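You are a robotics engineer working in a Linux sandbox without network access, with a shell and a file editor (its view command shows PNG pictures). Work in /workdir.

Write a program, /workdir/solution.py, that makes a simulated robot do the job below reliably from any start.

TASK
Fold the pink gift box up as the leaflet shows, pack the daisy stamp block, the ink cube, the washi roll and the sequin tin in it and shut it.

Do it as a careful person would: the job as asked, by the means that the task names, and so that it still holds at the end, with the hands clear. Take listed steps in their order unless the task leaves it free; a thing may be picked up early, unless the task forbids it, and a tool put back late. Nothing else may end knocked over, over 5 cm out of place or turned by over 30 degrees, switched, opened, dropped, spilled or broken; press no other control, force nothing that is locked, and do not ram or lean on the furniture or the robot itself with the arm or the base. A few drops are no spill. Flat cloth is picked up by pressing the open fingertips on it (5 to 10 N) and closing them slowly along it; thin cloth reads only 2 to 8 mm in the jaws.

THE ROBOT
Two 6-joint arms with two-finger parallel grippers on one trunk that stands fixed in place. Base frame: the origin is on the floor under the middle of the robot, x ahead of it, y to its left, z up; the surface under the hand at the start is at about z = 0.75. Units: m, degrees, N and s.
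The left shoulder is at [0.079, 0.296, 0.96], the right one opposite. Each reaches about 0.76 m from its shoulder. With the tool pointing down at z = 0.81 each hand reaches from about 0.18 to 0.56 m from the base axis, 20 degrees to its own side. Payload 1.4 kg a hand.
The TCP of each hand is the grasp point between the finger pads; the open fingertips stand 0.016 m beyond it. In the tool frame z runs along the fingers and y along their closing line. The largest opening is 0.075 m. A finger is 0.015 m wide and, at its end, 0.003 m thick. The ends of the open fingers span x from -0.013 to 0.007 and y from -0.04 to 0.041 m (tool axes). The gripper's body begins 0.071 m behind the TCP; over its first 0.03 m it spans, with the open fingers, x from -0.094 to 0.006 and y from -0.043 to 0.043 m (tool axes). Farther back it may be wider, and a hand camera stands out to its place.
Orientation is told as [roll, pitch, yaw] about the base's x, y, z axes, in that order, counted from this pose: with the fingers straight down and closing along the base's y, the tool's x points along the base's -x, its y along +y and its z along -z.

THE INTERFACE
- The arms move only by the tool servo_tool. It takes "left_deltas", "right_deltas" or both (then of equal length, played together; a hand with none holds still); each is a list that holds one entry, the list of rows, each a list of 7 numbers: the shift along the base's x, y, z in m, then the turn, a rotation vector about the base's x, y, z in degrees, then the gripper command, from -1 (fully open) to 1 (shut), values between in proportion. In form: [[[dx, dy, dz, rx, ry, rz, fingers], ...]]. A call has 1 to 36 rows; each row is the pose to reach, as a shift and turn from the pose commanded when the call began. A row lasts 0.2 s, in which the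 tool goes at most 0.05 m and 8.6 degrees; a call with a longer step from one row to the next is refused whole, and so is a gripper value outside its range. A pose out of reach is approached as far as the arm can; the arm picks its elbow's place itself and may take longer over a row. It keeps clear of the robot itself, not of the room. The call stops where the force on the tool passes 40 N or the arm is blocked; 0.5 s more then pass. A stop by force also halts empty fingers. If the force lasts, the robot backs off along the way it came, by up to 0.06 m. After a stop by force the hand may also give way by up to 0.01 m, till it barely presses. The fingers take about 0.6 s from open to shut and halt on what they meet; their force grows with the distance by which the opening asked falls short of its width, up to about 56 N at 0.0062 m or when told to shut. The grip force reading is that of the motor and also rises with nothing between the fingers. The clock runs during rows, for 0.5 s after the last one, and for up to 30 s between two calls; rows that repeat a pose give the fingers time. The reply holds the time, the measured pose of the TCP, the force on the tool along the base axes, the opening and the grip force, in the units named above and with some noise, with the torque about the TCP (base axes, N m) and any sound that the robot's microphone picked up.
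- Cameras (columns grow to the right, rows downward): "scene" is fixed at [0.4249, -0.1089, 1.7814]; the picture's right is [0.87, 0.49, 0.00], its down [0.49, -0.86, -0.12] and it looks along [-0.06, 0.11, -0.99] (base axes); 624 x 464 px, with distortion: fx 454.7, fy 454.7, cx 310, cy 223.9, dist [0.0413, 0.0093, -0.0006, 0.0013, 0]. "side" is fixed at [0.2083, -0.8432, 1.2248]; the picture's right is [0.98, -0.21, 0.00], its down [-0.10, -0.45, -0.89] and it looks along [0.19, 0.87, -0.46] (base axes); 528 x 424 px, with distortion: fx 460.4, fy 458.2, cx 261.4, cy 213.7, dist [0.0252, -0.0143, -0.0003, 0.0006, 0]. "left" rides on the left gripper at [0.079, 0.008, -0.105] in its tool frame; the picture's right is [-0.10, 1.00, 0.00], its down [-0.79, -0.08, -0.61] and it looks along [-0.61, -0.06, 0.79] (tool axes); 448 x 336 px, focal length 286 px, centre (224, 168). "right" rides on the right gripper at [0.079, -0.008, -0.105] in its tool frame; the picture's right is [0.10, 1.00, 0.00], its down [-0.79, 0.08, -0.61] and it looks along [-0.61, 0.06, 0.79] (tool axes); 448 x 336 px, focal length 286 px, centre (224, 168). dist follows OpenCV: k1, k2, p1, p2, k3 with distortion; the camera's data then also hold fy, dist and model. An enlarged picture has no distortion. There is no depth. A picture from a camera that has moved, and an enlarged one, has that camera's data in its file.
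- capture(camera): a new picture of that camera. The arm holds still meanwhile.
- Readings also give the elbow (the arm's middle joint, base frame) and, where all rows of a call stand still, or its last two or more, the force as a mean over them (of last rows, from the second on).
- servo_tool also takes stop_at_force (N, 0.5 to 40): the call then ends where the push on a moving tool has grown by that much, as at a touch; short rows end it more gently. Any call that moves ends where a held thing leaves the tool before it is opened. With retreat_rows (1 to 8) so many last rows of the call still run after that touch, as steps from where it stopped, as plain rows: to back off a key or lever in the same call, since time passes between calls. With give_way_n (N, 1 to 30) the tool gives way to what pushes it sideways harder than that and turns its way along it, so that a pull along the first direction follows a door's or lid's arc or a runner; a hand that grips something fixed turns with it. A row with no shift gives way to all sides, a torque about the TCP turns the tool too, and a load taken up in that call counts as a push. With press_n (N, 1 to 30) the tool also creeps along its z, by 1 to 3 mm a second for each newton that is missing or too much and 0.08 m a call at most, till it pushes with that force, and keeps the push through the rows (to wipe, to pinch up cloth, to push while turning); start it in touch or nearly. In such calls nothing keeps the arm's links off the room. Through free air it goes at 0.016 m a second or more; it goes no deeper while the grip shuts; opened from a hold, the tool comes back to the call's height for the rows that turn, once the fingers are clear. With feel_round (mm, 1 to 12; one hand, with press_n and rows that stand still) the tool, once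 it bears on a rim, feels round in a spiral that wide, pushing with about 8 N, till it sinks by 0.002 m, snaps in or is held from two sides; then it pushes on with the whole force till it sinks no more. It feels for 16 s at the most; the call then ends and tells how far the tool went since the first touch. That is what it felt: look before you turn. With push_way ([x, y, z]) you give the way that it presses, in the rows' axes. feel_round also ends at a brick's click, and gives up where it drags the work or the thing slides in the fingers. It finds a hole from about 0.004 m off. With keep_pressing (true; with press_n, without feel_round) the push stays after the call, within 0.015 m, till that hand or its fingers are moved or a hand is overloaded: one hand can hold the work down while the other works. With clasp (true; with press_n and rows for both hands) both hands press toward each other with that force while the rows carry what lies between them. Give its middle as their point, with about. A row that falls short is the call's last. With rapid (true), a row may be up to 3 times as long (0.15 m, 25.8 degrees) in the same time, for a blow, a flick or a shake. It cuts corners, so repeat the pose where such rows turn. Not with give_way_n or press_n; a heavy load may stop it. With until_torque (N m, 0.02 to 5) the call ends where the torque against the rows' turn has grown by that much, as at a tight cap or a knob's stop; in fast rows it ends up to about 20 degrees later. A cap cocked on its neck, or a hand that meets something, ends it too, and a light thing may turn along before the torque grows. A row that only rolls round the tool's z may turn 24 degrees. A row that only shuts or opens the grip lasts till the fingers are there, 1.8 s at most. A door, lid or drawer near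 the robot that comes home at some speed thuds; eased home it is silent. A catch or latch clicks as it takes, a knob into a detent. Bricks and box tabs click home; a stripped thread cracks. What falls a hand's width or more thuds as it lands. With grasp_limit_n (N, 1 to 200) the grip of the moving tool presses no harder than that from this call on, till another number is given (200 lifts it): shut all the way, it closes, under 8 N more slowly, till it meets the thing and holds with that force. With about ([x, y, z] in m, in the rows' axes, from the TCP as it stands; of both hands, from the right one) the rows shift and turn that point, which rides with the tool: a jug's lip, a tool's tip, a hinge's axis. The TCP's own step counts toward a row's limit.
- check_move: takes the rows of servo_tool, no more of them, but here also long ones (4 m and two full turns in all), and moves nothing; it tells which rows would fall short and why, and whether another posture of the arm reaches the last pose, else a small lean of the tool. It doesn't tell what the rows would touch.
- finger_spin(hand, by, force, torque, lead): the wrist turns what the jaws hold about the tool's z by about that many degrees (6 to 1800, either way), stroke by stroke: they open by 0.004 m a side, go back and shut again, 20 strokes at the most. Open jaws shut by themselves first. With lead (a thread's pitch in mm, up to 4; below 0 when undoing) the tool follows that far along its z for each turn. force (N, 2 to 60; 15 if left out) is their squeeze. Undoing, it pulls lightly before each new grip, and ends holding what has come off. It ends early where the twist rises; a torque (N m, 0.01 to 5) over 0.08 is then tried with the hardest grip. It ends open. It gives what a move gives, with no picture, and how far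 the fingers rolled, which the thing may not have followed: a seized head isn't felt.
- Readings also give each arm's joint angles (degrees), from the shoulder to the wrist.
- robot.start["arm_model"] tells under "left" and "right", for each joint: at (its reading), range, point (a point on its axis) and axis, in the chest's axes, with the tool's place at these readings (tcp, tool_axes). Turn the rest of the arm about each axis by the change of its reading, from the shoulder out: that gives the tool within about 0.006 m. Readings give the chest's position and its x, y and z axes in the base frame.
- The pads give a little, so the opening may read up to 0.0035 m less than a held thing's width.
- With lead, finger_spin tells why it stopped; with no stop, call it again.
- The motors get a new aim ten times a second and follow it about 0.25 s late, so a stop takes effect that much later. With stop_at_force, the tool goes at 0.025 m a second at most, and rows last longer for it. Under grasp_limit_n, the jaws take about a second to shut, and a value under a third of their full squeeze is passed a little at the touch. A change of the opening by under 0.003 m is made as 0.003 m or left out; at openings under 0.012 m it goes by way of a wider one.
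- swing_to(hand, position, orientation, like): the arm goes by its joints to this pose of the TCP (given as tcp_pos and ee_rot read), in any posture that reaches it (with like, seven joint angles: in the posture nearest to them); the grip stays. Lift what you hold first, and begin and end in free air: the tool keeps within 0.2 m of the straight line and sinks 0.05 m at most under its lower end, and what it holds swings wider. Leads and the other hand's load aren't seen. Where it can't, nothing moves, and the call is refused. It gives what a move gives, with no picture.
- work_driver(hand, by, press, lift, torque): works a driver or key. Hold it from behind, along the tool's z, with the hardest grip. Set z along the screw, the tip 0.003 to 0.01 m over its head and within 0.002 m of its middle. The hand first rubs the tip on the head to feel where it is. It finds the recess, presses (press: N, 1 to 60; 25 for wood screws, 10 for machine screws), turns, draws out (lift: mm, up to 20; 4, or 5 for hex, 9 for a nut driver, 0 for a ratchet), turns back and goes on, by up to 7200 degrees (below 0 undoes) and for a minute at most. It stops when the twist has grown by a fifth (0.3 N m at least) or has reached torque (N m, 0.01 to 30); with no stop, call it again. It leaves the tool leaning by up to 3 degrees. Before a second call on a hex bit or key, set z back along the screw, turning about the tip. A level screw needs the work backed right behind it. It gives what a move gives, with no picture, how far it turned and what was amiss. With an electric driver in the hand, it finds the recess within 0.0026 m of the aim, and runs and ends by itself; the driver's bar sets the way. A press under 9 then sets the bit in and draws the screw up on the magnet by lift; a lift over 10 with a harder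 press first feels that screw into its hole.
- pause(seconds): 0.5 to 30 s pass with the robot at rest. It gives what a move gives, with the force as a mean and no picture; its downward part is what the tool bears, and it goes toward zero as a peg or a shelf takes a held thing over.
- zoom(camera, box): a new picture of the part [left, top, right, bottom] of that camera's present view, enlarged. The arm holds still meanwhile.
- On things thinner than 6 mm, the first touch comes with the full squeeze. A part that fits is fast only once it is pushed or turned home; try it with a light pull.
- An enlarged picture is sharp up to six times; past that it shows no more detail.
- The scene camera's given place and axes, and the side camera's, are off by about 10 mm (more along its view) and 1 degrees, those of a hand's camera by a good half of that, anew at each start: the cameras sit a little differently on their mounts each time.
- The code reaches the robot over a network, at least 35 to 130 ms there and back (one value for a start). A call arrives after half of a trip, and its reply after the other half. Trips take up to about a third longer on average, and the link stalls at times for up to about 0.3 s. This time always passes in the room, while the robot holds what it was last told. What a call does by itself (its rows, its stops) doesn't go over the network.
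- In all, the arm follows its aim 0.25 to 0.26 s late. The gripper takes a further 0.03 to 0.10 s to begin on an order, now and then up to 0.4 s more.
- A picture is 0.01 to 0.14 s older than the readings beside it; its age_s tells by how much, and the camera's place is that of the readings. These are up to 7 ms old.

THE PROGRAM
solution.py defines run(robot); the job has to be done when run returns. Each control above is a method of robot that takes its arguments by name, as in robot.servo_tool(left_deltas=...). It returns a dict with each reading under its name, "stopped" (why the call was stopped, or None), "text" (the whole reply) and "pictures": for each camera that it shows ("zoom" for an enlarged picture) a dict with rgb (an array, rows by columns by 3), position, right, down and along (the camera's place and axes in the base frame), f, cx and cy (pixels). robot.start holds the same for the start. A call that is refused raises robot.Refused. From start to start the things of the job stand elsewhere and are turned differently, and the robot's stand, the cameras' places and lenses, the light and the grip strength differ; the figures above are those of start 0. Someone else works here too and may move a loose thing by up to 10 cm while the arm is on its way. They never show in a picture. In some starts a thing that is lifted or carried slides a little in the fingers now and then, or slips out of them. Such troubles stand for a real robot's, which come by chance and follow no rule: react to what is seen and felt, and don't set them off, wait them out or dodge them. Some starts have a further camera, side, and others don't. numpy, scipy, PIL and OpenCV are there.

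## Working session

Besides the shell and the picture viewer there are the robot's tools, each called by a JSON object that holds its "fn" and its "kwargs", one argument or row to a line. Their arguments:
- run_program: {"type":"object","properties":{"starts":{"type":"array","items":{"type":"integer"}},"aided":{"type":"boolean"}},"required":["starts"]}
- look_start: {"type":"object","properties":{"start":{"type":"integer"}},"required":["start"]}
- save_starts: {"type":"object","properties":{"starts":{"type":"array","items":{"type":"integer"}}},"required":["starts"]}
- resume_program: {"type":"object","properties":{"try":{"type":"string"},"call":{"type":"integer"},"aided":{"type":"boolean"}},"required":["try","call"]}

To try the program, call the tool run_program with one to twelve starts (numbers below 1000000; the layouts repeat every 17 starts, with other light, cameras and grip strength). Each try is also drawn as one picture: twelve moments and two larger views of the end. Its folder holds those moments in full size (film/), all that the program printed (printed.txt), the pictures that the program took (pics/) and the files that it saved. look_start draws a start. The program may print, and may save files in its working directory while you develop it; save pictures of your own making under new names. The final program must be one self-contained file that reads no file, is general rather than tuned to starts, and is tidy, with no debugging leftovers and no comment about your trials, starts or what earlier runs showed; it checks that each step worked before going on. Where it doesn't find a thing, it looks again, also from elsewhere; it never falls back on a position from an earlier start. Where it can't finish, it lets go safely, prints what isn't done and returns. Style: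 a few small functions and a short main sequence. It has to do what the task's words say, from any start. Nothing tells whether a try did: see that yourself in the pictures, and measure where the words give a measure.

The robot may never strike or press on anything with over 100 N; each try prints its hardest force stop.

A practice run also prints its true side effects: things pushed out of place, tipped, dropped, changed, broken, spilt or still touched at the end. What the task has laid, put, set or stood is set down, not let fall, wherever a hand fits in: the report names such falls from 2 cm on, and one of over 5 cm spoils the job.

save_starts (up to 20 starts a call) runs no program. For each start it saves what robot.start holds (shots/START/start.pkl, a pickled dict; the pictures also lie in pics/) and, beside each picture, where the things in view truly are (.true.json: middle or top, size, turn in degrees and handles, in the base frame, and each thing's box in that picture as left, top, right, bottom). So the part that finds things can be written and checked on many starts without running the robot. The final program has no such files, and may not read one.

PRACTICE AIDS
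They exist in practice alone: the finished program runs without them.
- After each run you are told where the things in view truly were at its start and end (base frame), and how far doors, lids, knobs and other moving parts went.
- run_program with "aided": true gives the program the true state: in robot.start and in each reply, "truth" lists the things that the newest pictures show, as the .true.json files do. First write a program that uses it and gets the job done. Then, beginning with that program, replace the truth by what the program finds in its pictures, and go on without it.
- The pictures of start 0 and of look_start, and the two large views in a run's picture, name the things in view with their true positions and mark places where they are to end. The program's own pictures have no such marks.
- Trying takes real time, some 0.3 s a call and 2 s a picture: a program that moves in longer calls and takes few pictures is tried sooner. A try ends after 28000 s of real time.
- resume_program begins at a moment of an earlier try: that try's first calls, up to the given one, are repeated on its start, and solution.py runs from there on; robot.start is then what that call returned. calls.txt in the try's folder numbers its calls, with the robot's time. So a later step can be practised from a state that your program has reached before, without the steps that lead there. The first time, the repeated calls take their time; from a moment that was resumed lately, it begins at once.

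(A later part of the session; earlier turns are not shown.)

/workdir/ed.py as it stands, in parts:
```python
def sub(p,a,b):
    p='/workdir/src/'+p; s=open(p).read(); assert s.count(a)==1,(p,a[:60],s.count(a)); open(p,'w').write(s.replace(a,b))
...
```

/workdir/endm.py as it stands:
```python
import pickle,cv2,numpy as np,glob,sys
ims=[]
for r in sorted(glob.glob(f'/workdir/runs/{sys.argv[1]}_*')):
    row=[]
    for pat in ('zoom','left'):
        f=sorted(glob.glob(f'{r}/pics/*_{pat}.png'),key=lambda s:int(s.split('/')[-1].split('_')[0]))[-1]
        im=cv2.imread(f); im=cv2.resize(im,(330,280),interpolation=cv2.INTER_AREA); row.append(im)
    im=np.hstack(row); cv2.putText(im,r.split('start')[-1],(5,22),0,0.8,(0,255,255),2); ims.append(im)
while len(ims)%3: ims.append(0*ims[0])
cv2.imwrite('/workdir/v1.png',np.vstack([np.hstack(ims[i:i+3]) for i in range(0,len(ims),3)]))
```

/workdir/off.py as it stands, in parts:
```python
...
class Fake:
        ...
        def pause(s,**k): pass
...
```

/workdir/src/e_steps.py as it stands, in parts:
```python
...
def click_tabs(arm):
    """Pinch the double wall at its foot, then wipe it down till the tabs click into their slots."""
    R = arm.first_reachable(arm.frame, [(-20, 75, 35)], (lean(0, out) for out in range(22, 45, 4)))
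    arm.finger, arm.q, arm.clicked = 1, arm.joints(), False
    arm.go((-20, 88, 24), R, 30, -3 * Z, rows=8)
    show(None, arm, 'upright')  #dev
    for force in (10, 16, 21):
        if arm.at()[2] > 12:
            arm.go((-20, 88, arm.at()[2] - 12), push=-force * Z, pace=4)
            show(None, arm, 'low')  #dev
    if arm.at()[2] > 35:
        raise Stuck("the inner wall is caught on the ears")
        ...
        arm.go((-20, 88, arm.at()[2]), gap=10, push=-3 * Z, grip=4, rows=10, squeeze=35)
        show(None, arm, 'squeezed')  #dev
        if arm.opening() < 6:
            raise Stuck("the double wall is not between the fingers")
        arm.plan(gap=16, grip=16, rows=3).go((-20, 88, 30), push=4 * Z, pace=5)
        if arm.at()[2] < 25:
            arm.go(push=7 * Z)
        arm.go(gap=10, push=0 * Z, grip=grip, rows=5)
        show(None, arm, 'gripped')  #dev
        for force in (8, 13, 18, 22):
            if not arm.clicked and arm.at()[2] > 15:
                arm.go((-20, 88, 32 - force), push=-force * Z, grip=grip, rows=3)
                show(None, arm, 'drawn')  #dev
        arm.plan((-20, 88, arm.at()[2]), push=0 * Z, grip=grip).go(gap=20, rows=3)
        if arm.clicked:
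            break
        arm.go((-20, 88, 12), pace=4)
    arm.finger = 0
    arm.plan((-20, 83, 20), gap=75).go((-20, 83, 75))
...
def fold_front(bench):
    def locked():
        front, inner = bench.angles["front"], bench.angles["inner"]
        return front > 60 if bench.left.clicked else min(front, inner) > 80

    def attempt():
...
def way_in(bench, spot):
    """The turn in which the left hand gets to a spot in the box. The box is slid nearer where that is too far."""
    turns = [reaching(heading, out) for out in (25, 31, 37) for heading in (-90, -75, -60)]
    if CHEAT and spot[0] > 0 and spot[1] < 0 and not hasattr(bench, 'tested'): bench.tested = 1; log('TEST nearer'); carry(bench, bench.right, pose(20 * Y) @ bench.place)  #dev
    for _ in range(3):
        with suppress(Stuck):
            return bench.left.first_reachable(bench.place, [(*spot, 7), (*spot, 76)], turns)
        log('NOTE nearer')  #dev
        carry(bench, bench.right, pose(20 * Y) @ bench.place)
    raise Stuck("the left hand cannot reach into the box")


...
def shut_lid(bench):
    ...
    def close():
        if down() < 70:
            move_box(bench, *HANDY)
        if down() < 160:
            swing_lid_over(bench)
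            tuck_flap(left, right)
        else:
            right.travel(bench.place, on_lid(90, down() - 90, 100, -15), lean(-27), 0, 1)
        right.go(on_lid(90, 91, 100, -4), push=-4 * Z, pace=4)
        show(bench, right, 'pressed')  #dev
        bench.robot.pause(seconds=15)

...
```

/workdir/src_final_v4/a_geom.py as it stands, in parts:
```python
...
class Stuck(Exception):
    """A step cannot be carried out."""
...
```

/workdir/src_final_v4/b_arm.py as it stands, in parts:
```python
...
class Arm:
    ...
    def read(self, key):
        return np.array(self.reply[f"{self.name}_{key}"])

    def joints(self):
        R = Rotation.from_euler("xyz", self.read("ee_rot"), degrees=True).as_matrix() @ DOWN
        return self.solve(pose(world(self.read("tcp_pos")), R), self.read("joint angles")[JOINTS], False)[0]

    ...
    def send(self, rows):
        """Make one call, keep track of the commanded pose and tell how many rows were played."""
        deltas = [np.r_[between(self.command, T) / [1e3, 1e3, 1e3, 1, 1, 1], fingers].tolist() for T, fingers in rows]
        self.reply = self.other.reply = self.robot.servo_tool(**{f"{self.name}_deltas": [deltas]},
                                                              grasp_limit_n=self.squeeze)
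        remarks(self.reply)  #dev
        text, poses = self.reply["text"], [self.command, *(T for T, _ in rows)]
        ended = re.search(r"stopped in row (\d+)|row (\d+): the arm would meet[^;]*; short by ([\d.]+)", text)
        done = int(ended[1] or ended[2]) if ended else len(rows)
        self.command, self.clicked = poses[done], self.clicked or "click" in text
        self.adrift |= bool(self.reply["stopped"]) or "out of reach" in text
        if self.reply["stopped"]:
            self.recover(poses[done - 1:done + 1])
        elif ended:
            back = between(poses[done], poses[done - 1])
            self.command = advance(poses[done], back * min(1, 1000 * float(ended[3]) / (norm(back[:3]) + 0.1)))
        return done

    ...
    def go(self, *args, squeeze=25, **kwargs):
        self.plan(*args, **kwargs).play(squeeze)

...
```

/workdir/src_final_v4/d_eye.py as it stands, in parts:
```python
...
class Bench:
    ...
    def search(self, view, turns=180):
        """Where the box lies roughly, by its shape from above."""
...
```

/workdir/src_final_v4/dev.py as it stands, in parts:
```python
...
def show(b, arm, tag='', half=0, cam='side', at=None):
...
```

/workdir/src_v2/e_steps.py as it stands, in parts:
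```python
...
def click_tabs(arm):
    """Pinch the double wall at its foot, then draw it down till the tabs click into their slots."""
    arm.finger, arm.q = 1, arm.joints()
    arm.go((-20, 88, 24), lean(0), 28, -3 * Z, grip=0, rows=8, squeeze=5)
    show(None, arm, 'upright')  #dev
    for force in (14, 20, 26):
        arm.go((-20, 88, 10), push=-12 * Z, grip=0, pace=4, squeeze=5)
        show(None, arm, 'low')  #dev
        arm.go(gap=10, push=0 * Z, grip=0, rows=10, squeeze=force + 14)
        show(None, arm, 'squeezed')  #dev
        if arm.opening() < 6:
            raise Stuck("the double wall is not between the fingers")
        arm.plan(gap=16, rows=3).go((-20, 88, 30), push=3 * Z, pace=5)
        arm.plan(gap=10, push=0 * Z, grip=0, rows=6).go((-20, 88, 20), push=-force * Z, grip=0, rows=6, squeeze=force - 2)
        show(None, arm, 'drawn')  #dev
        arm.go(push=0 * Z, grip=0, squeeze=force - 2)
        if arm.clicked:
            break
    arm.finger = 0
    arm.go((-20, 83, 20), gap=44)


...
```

```bash
cd /workdir; python3 - 139 < endm.py; ls runs/139_start180/pics | tail -50 | tr '\n' ' '; cat mont.py; grep -vn "servo_tool" runs/139_start180/calls.txt | tail -60 | tr '\n' ';'
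```

```text
689_zoom.json 689_zoom.png 690_zoom.json 690_zoom.png 692_left.json 692_left.png 700_left.json 700_left.png 701_zoom.json 701_zoom.png 706_zoom.json 706_zoom.png 708_left.json 708_left.png 710_zoom.json 710_zoom.png 773_left.json 773_left.png 775_zoom.json 775_zoom.png 777_right.json 777_right.png 779_zoom.json 779_zoom.png 810_left.json 810_left.png 812_zoom.json 812_zoom.png 813_right.json 813_right.png 814_zoom.json 814_zoom.png 842_left.json 842_left.png 844_zoom.json 844_zoom.png 845_right.json 845_right.png 846_zoom.json 846_zoom.png 854_left.json 854_left.png 856_zoom.json 856_zoom.png 857_zoom.json 857_zoom.png 865_left.json 865_left.png 867_zoom.json 867_zoom.png import cv2,numpy as np,sys
r=sys.argv[1]; names=sys.argv[2:]
ims=[]
for n in names:
    im=cv2.imread(f'/workdir/runs/{r}/pics/{n}.png'); h,w=im.shape[:2]; s=min(480/w,380/h); im=cv2.resize(im,None,fx=s,fy=s,interpolation=cv2.INTER_AREA)
    c=np.zeros((380,480,3),np.uint8); c[:im.shape[0],:im.shape[1]]=im[:380,:480]; cv2.putText(c,n,(5,22),0,0.7,(0,255,255),2); ims.append(c)
while len(ims)%4: ims.append(0*ims[0])
cv2.imwrite('/workdir/v1.png',np.vstack([np.hstack(ims[i:i+4]) for i in range(0,len(ims),4)]))
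520:520 1196.3 s capture;522:522 1199.3 s capture;523:523 1199.4 s zoom;536:536 1239.0 s capture;538:538 1242.0 s capture;539:539 1242.1 s zoom;551:551 1272.4 s capture;553:553 1275.4 s capture;554:554 1275.5 s zoom;557:557 1289.6 s swing_to;575:575 1352.8 s capture;577:577 1360.4 s zoom;578:578 1363.7 s zoom;579:579 1364.2 s zoom;581:581 1371.3 s capture;589:589 1385.6 s capture;590:590 1385.6 s zoom;595:595 1399.7 s zoom;596:596 1400.1 s zoom;597:597 1400.6 s zoom;599:599 1405.8 s capture;607:607 1421.2 s capture;608:608 1421.3 s zoom;613:613 1435.1 s zoom;614:614 1435.5 s zoom;615:615 1435.9 s zoom;617:617 1441.0 s capture;625:625 1455.1 s capture;626:626 1455.2 s zoom;632:632 1469.8 s zoom;633:633 1470.2 s zoom;634:634 1470.6 s zoom;636:636 1476.2 s capture;644:644 1490.5 s capture;645:645 1490.6 s zoom;650:650 1504.3 s zoom;652:652 1512.5 s capture;654:654 1520.0 s zoom;705:705 1614.6 s pause;709:709 1619.1 s swing_to;712:712 1627.8 s swing_to;715:715 1637.6 s capture;717:717 1643.7 s zoom;719:719 1656.3 s capture;721:721 1659.4 s zoom;751:751 1726.2 s capture;753:753 1732.2 s zoom;754:754 1737.0 s capture;755:755 1737.0 s zoom;782:782 1797.6 s capture;784:784 1803.7 s zoom;785:785 1812.6 s capture;786:786 1812.7 s zoom;789:789 1844.6 s pause;794:794 1857.9 s capture;796:796 1864.0 s zoom;797:797 1873.0 s zoom;800:800 1896.5 s pause;804:804 1909.3 s capture;806:806 1915.0 s zoom;
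```

View /workdir/v1.png

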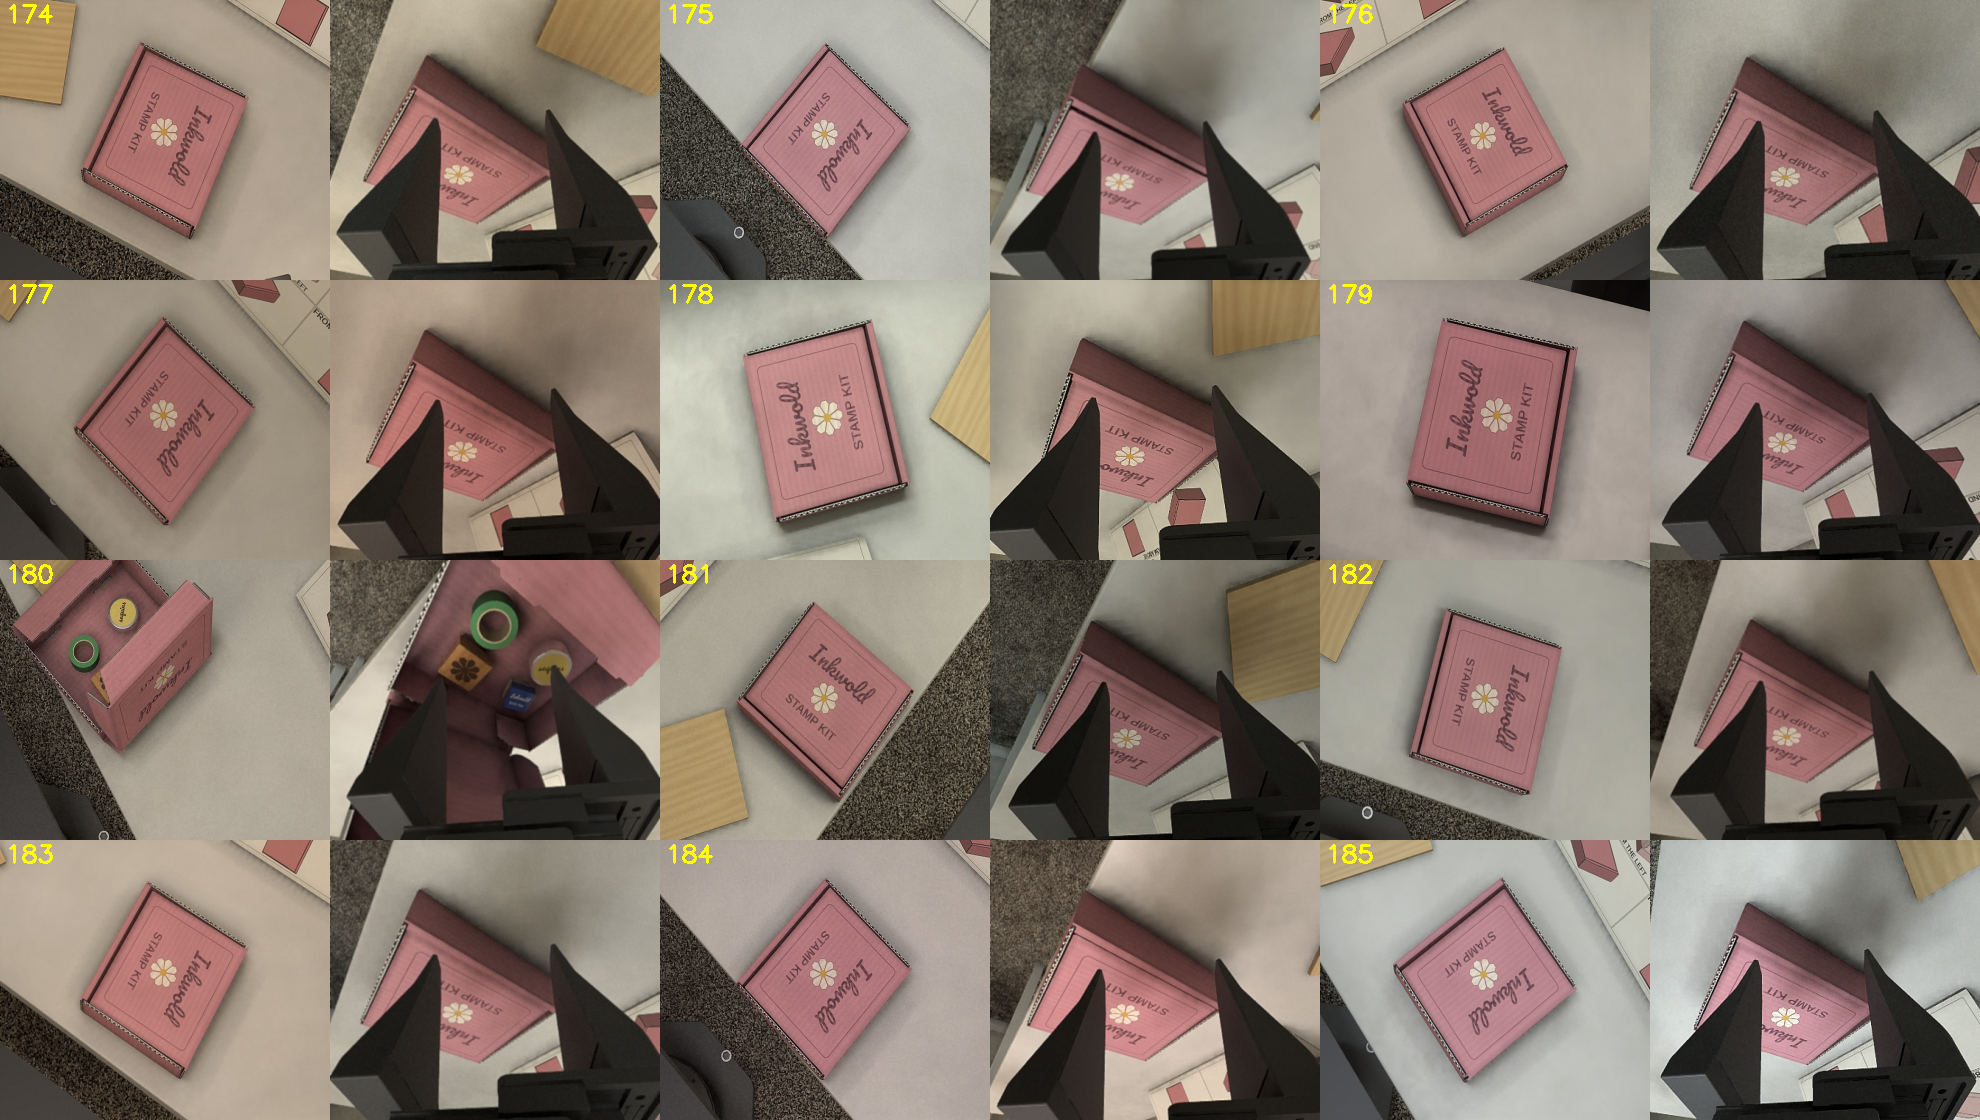

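View /workdir/runs/139_start180/film.png

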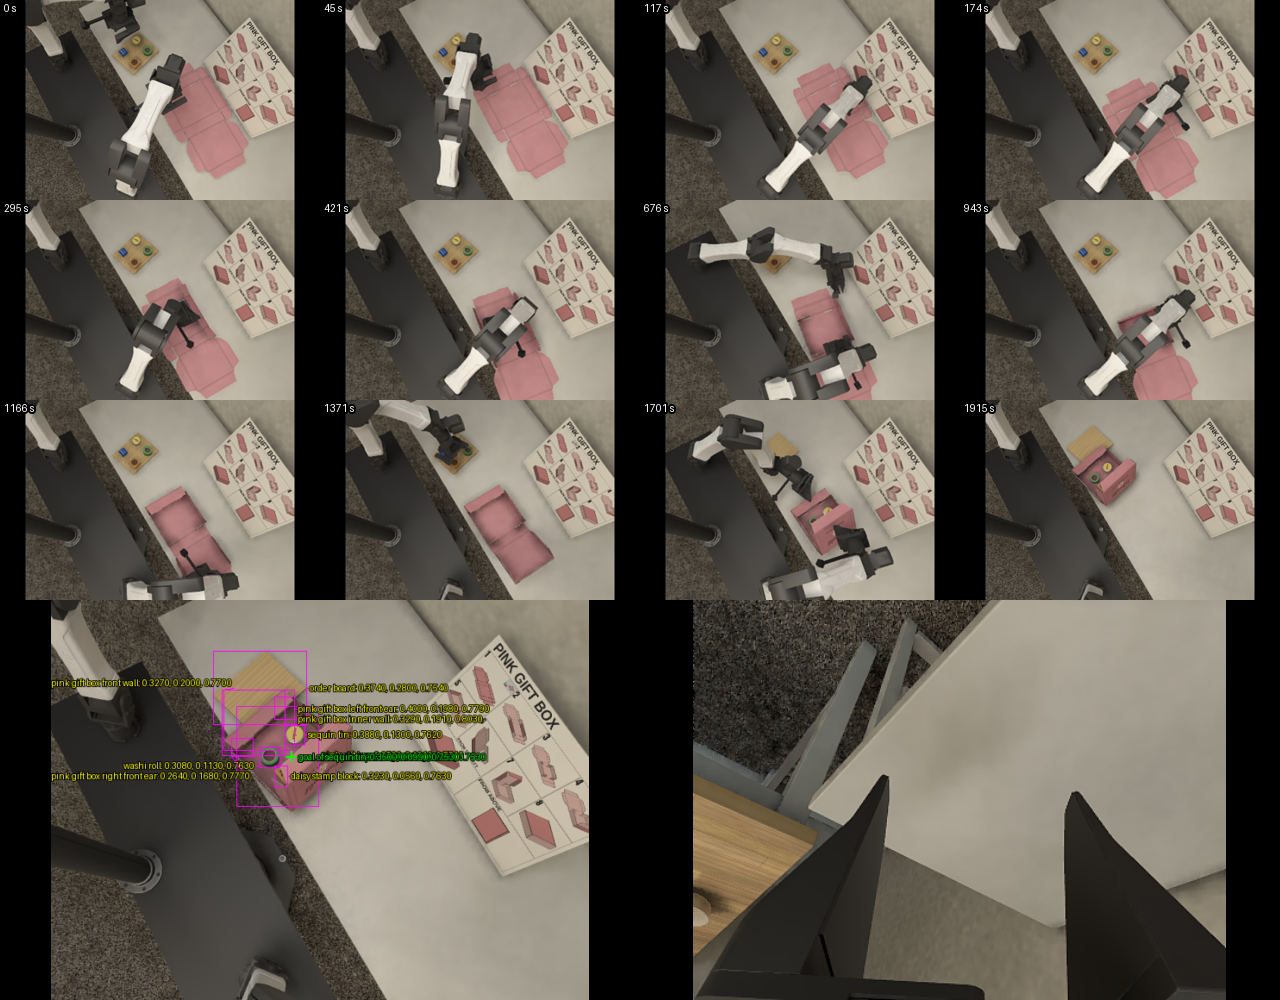

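```bash
cd /workdir; grep -v "servo_tool" runs/139_start180/calls.txt | awk '$2>600 && $2<1200' | tr '\n' ';'; echo; ls runs/139_start180/pics/*.png | xargs -n1 basename | awk -F_ '$1>280 && $1<560' | tr '\n' ' '
```

```text
266 616.4 s capture;267 616.5 s zoom;273 625.6 s zoom;281 653.5 s pause;285 664.4 s capture;286 664.5 s zoom;292 694.5 s pause;296 705.3 s capture;297 705.4 s zoom;316 758.0 s capture;318 761.0 s capture;319 761.0 s zoom;334 794.0 s capture;336 797.0 s capture;337 797.1 s zoom;349 828.1 s capture;351 831.2 s capture;352 831.2 s zoom;402 900.5 s swing_to;405 910.6 s swing_to;408 918.2 s capture;410 923.3 s zoom;418 948.9 s capture;419 949.0 s zoom;437 991.7 s capture;439 994.8 s capture;440 994.8 s zoom;442 1000.8 s swing_to;456 1024.0 s capture;458 1027.0 s capture;459 1027.0 s zoom;471 1067.3 s pause;474 1074.2 s capture;476 1077.3 s capture;477 1077.3 s zoom;489 1113.8 s capture;491 1116.8 s capture;492 1116.8 s zoom;505 1148.3 s capture;507 1151.4 s capture;508 1151.4 s zoom;517 1189.3 s pause;520 1196.3 s capture;522 1199.3 s capture;523 1199.4 s zoom;
281_right.png 282_zoom.png 292_right.png 293_zoom.png 306_right.png 307_zoom.png 313_zoom.png 326_left.png 327_zoom.png 338_left.png 339_zoom.png 360_right.png 362_right.png 363_zoom.png 378_right.png 380_right.png 381_zoom.png 394_right.png 396_right.png 397_zoom.png 455_right.png 457_zoom.png 466_right.png 467_zoom.png 485_right.png 488_right.png 489_zoom.png 505_right.png 507_right.png 508_zoom.png 524_right.png 526_right.png 527_zoom.png 540_right.png 542_right.png 543_zoom.png 556_right.png 558_right.png 559_zoom.png 
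```

```bash
cd /workdir; python3 - 139_start180 397_zoom 455_right 457_zoom 466_right 467_zoom 489_zoom 527_zoom 559_zoom < mont.py; sed -n 352,411p runs/139_start180/calls.txt | awk '{printf "%s:%s:%s ", $1,$2,substr($4,1,2)}'
```

```text
352:831.2:zo 353:838.6:se 354:839.4:se 355:840.1:se 356:840.9:se 357:842.8:se 358:850.4:se 359:851.2:se 360:851.9:se 361:852.7:se 362:853.5:se 363:854.2:se 364:855.0:se 365:855.7:se 366:856.5:se 367:857.2:se 368:858.1:se 369:859.9:se 370:860.8:se 371:862.0:se 372:863.0:se 373:863.9:se 374:864.9:se 375:865.8:se 376:866.8:se 377:867.9:se 378:868.8:se 379:870.0:se 380:870.9:se 381:871.9:se 382:872.9:se 383:874.3:se 384:875.3:se 385:876.3:se 386:877.7:se 387:879.2:se 388:880.1:se 389:881.1:se 390:882.1:se 391:883.6:se 392:885.7:se 393:887.1:se 394:889.7:se 395:891.9:se 396:892.6:se 397:893.3:se 398:894.8:se 399:896.0:se 400:897.9:se 401:899.7:se 402:900.5:sw 403:907.3:se 404:909.9:se 405:910.6:sw 406:913.2:se 407:918.2:se 408:918.2:ca 409:923.2:se 410:923.3:zo 411:934.7:se 
```

View /workdir/v1.png

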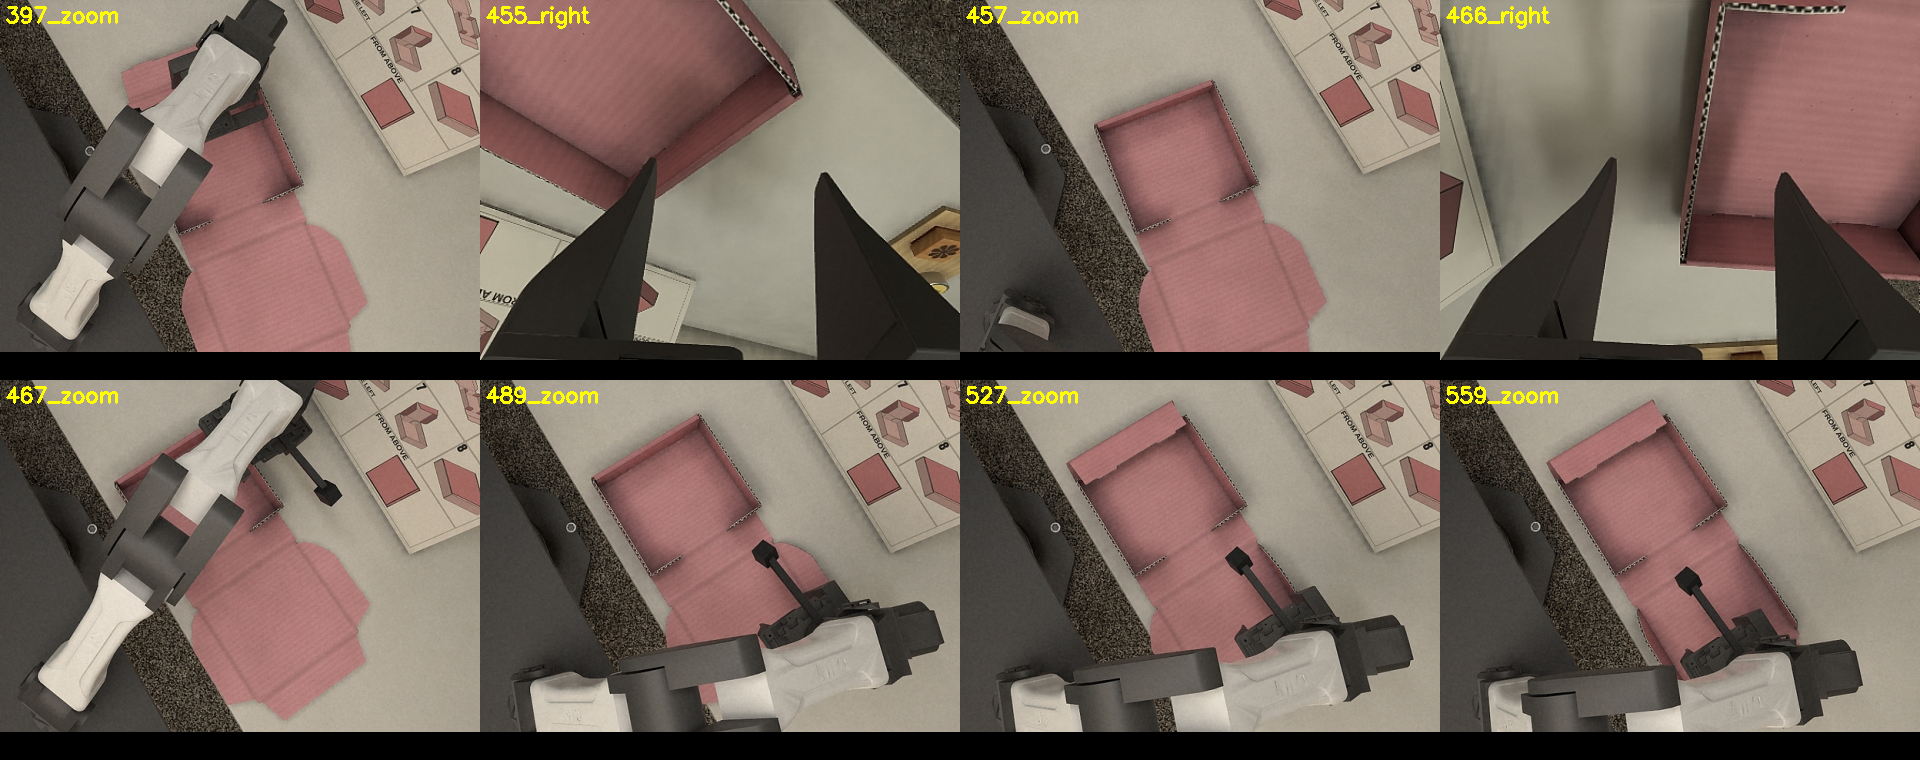

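```bash
cd /workdir; python3 - <<'E'
import glob,re
ds=sorted(glob.glob('runs/*_start*'),key=lambda d:int(re.search(r'runs/(\d+)',d)[1]))
tot=0
for d in ds:
    n=int(re.search(r'runs/(\d+)',d)[1])
    if n<100: continue
    try: L=open(d+'/log.txt').read()
    except: continue
    m=re.search(r'== done 2.*?(== done 3|FAILED)',L,re.S)
    if not m: continue
    tot+=1; out=[]
    for l in m[0].splitlines():
        w=l.split()
        if not w: continue
        if w[0]=='TEXT' and 'click' in l: out.append('CLICK')
        elif w[0]=='MISHAP': out.append('!'+re.search(r"\['(\w+)",l)[1])
        elif w[0] in('upright','squeezed','drawn','again'): out.append(w[0][0])
    s=' '.join(out)
    if '!' in s or s.count('CLICK')!=1 or s.count(' s')>1: print(d[5:],s)
print(tot)
E
sed -n '/== done 2/,/== done 3/p' runs/138_start162/log.txt | grep -A14 "^upright" | cut -c1-200
```

```text
106_start37 !stroke !roll_over u s d s !click_tabs u s !click_tabs u s !click_tabs
106_start42 u s d s d s d s d a u s d s d s d s d a u s d s d s d s d a u s d s !click_tabs
106_start32 u s d CLICK !click_tabs
106_start31 !raise_front u s CLICK d
106_start17 u s d s CLICK d
106_start20 u s d s !click_tabs u s !click_tabs u !click_tabs u s d s !click_tabs
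106_start19 !stroke u s CLICK d
106_start18 !stroke u s CLICK d
108_start37 u !click_tabs a u s d s CLICK d
108_start36 u s d s d s d s d
108_start45 u !click_tabs
108_start43 u s d CLICK s !click_tabs
108_start38 u s d s CLICK d
108_start35 u s CLICK !click_tabs
108_start41 u s d s CLICK d
108_start27 u s !click_tabs
109_start37 u s d s d d d s d s d d d a u s d d s d d d d s d s d d d d a u s s s s a u s d d d s d d d d s d d s d d d
111_start49 u s d d d d s d d CLICK d
111_start55 u s d d s d d d d s d d s d d CLICK d
111_start54 u s d d d d s d d d d s CLICK d
111_start48 u s d d d d s d d CLICK d
112_start44 u s d d d s d d CLICK d
121_start69 u s d d CLICK d a u s d d d d s d d d d s !click_tabs
121_start44 u s d d d s CLICK
122_start88 u s s d CLICK d
122_start77 u s d d d d s d d d d s d d d s d d d d s d CLICK d
122_start78 !raise_front u s d d d d s d CLICK d
122_start79 !roll_over a u s d CLICK d
122_start63 u s d d d d s d d d d s d d d d s CLICK d
122_start74 u s d d d s CLICK d a u s d d d d s d d d d s d s d d d d s d d d s d d a u s d d d d s d d d d s d s d s d d d d s d a u s d d d d s d d d d s d s d d d d s d d d d s d
123_start83 u s d d d s d d d CLICK d
123_start105 u s d d d d s CLICK d
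123_start82 u s d d d d s CLICK d
123_start93 u s d d d d s d d CLICK d
123_start84 u s d d d d s d d CLICK d
128_start113 u s d d d d s d d CLICK d
128_start116 u s d d d s d d d d s CLICK d
128_start95 u s d d d d s d d CLICK d
129_start130 !raise_front !roll_over a u s CLICK d
129_start139 u !click_tabs a u !click_tabs a u s d d CLICK d
129_start112 u s d d d d s d d CLICK d
132_start152 !roll_over a u s CLICK
138_start122 u s s d d d d s d CLICK s
138_start173 u s d d d d s d d d d CLICK
138_start133 u s d d s CLICK
138_start77 u s d d d d s d d CLICK d
138_start167 u s d d d d s d d d CLICK d
111
upright l [-32  87  15] e [-12  -1  -9] F [-4  3  1] Ty0.1 o29/3 box [1 0 0 0 0] inner:56
low l [-30  85   5] e [-10  -3   2] F [-1  1 15] Ty0.1 o29/1 box [1 0 0 0 0] inner:60
squeezed l [-28  87   7] e [-8 -1  2] F [ 0 -2  2] Ty0.0 o9/34 box [1 0 0 0 0] fs:88 inner:110 ns:88 top:71
gripped l [-18  86  37] e [ 2 -2  7] F [ 1 -2  0] Ty-0.1 o10/12 box [ 1 -1  0  0  0] front:90 inner:108 nfe:90 top:69
drawn l [-19  84  34] e [ 1 -4 10] F [-2  1 15] Ty-0.0 o10/13 box [ 1 -1  0  0  0] 
drawn l [-18  83  27] e [ 2 -5  8] F [ 0  1 18] Ty-0.1 o10/13 box [ 1 -1  0  0  0] 
TEXT ['heard: click, click']
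drawn l [-21  83   6] e [-1 -5 -8] F [ 0 -2 16] Ty0.0 o9/10 box [ 1 -1  0  0  0] inner:100 nfe:90 top:81
  look#24 [ 373. -228.] -11.5 sc 130 off [1 1 0 0 0] front 76(?) top 54(?) inner 54(?) #cam 
== done 3 fold_front call 400 sim 944 real 990
```

```bash
cd /workdir; cat runs/1[0-3]*/log.txt | grep -o "heard: [a-z, ]*" | sort | uniq -c; python3 - <<'E'
exec(open('/workdir/ed.py').read())
sub('b_arm.py','''        self.command, self.clicked = poses[done], self.clicked or "click" in text
''','''        self.command = poses[done]
        self.clicked = self.other.clicked = self.clicked or "click" in text
''')
sub('e_steps.py','arm.finger, arm.q, arm.clicked = 1, arm.joints(), False','arm.finger, arm.q = 1, arm.joints()')
sub('e_steps.py','''        front, inner = bench.angles["front"], bench.angles["inner"]
        return front > 60 if bench.left.clicked else min(front, inner) > 80
''','''        """A wall may also stand because it is wedged; only the click tells that its tabs are home."""
        return bench.left.clicked and bench.angles["front"] > 60
''')
sub('e_steps.py','''        show(None, arm, 'gripped')  #dev
''','''        show(None, arm, 'gripped')  #dev
        if CHEAT == 2 and not hasattr(arm, 'tested'): arm.tested = 1; arm.go((-20, 88, 24), push=-5 * Z, grip=grip, rows=3); show(None, arm, 'abort'); raise Stuck('test')  #dev
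''')
sub('e_steps.py','if CHEAT and spot[0]','if CHEAT == 1 and spot[0]')
sub('e_steps.py','''        show(bench, right, 'pressed')  #dev
        bench.robot.pause(seconds=15)''','''        show(bench, right, 'pressed')  #dev
        bench.robot.pause(seconds=30)''')
E
CHEAT=2 PICS=0 ./mk.py 0 3
```

```text
    108 heard: click, click
```

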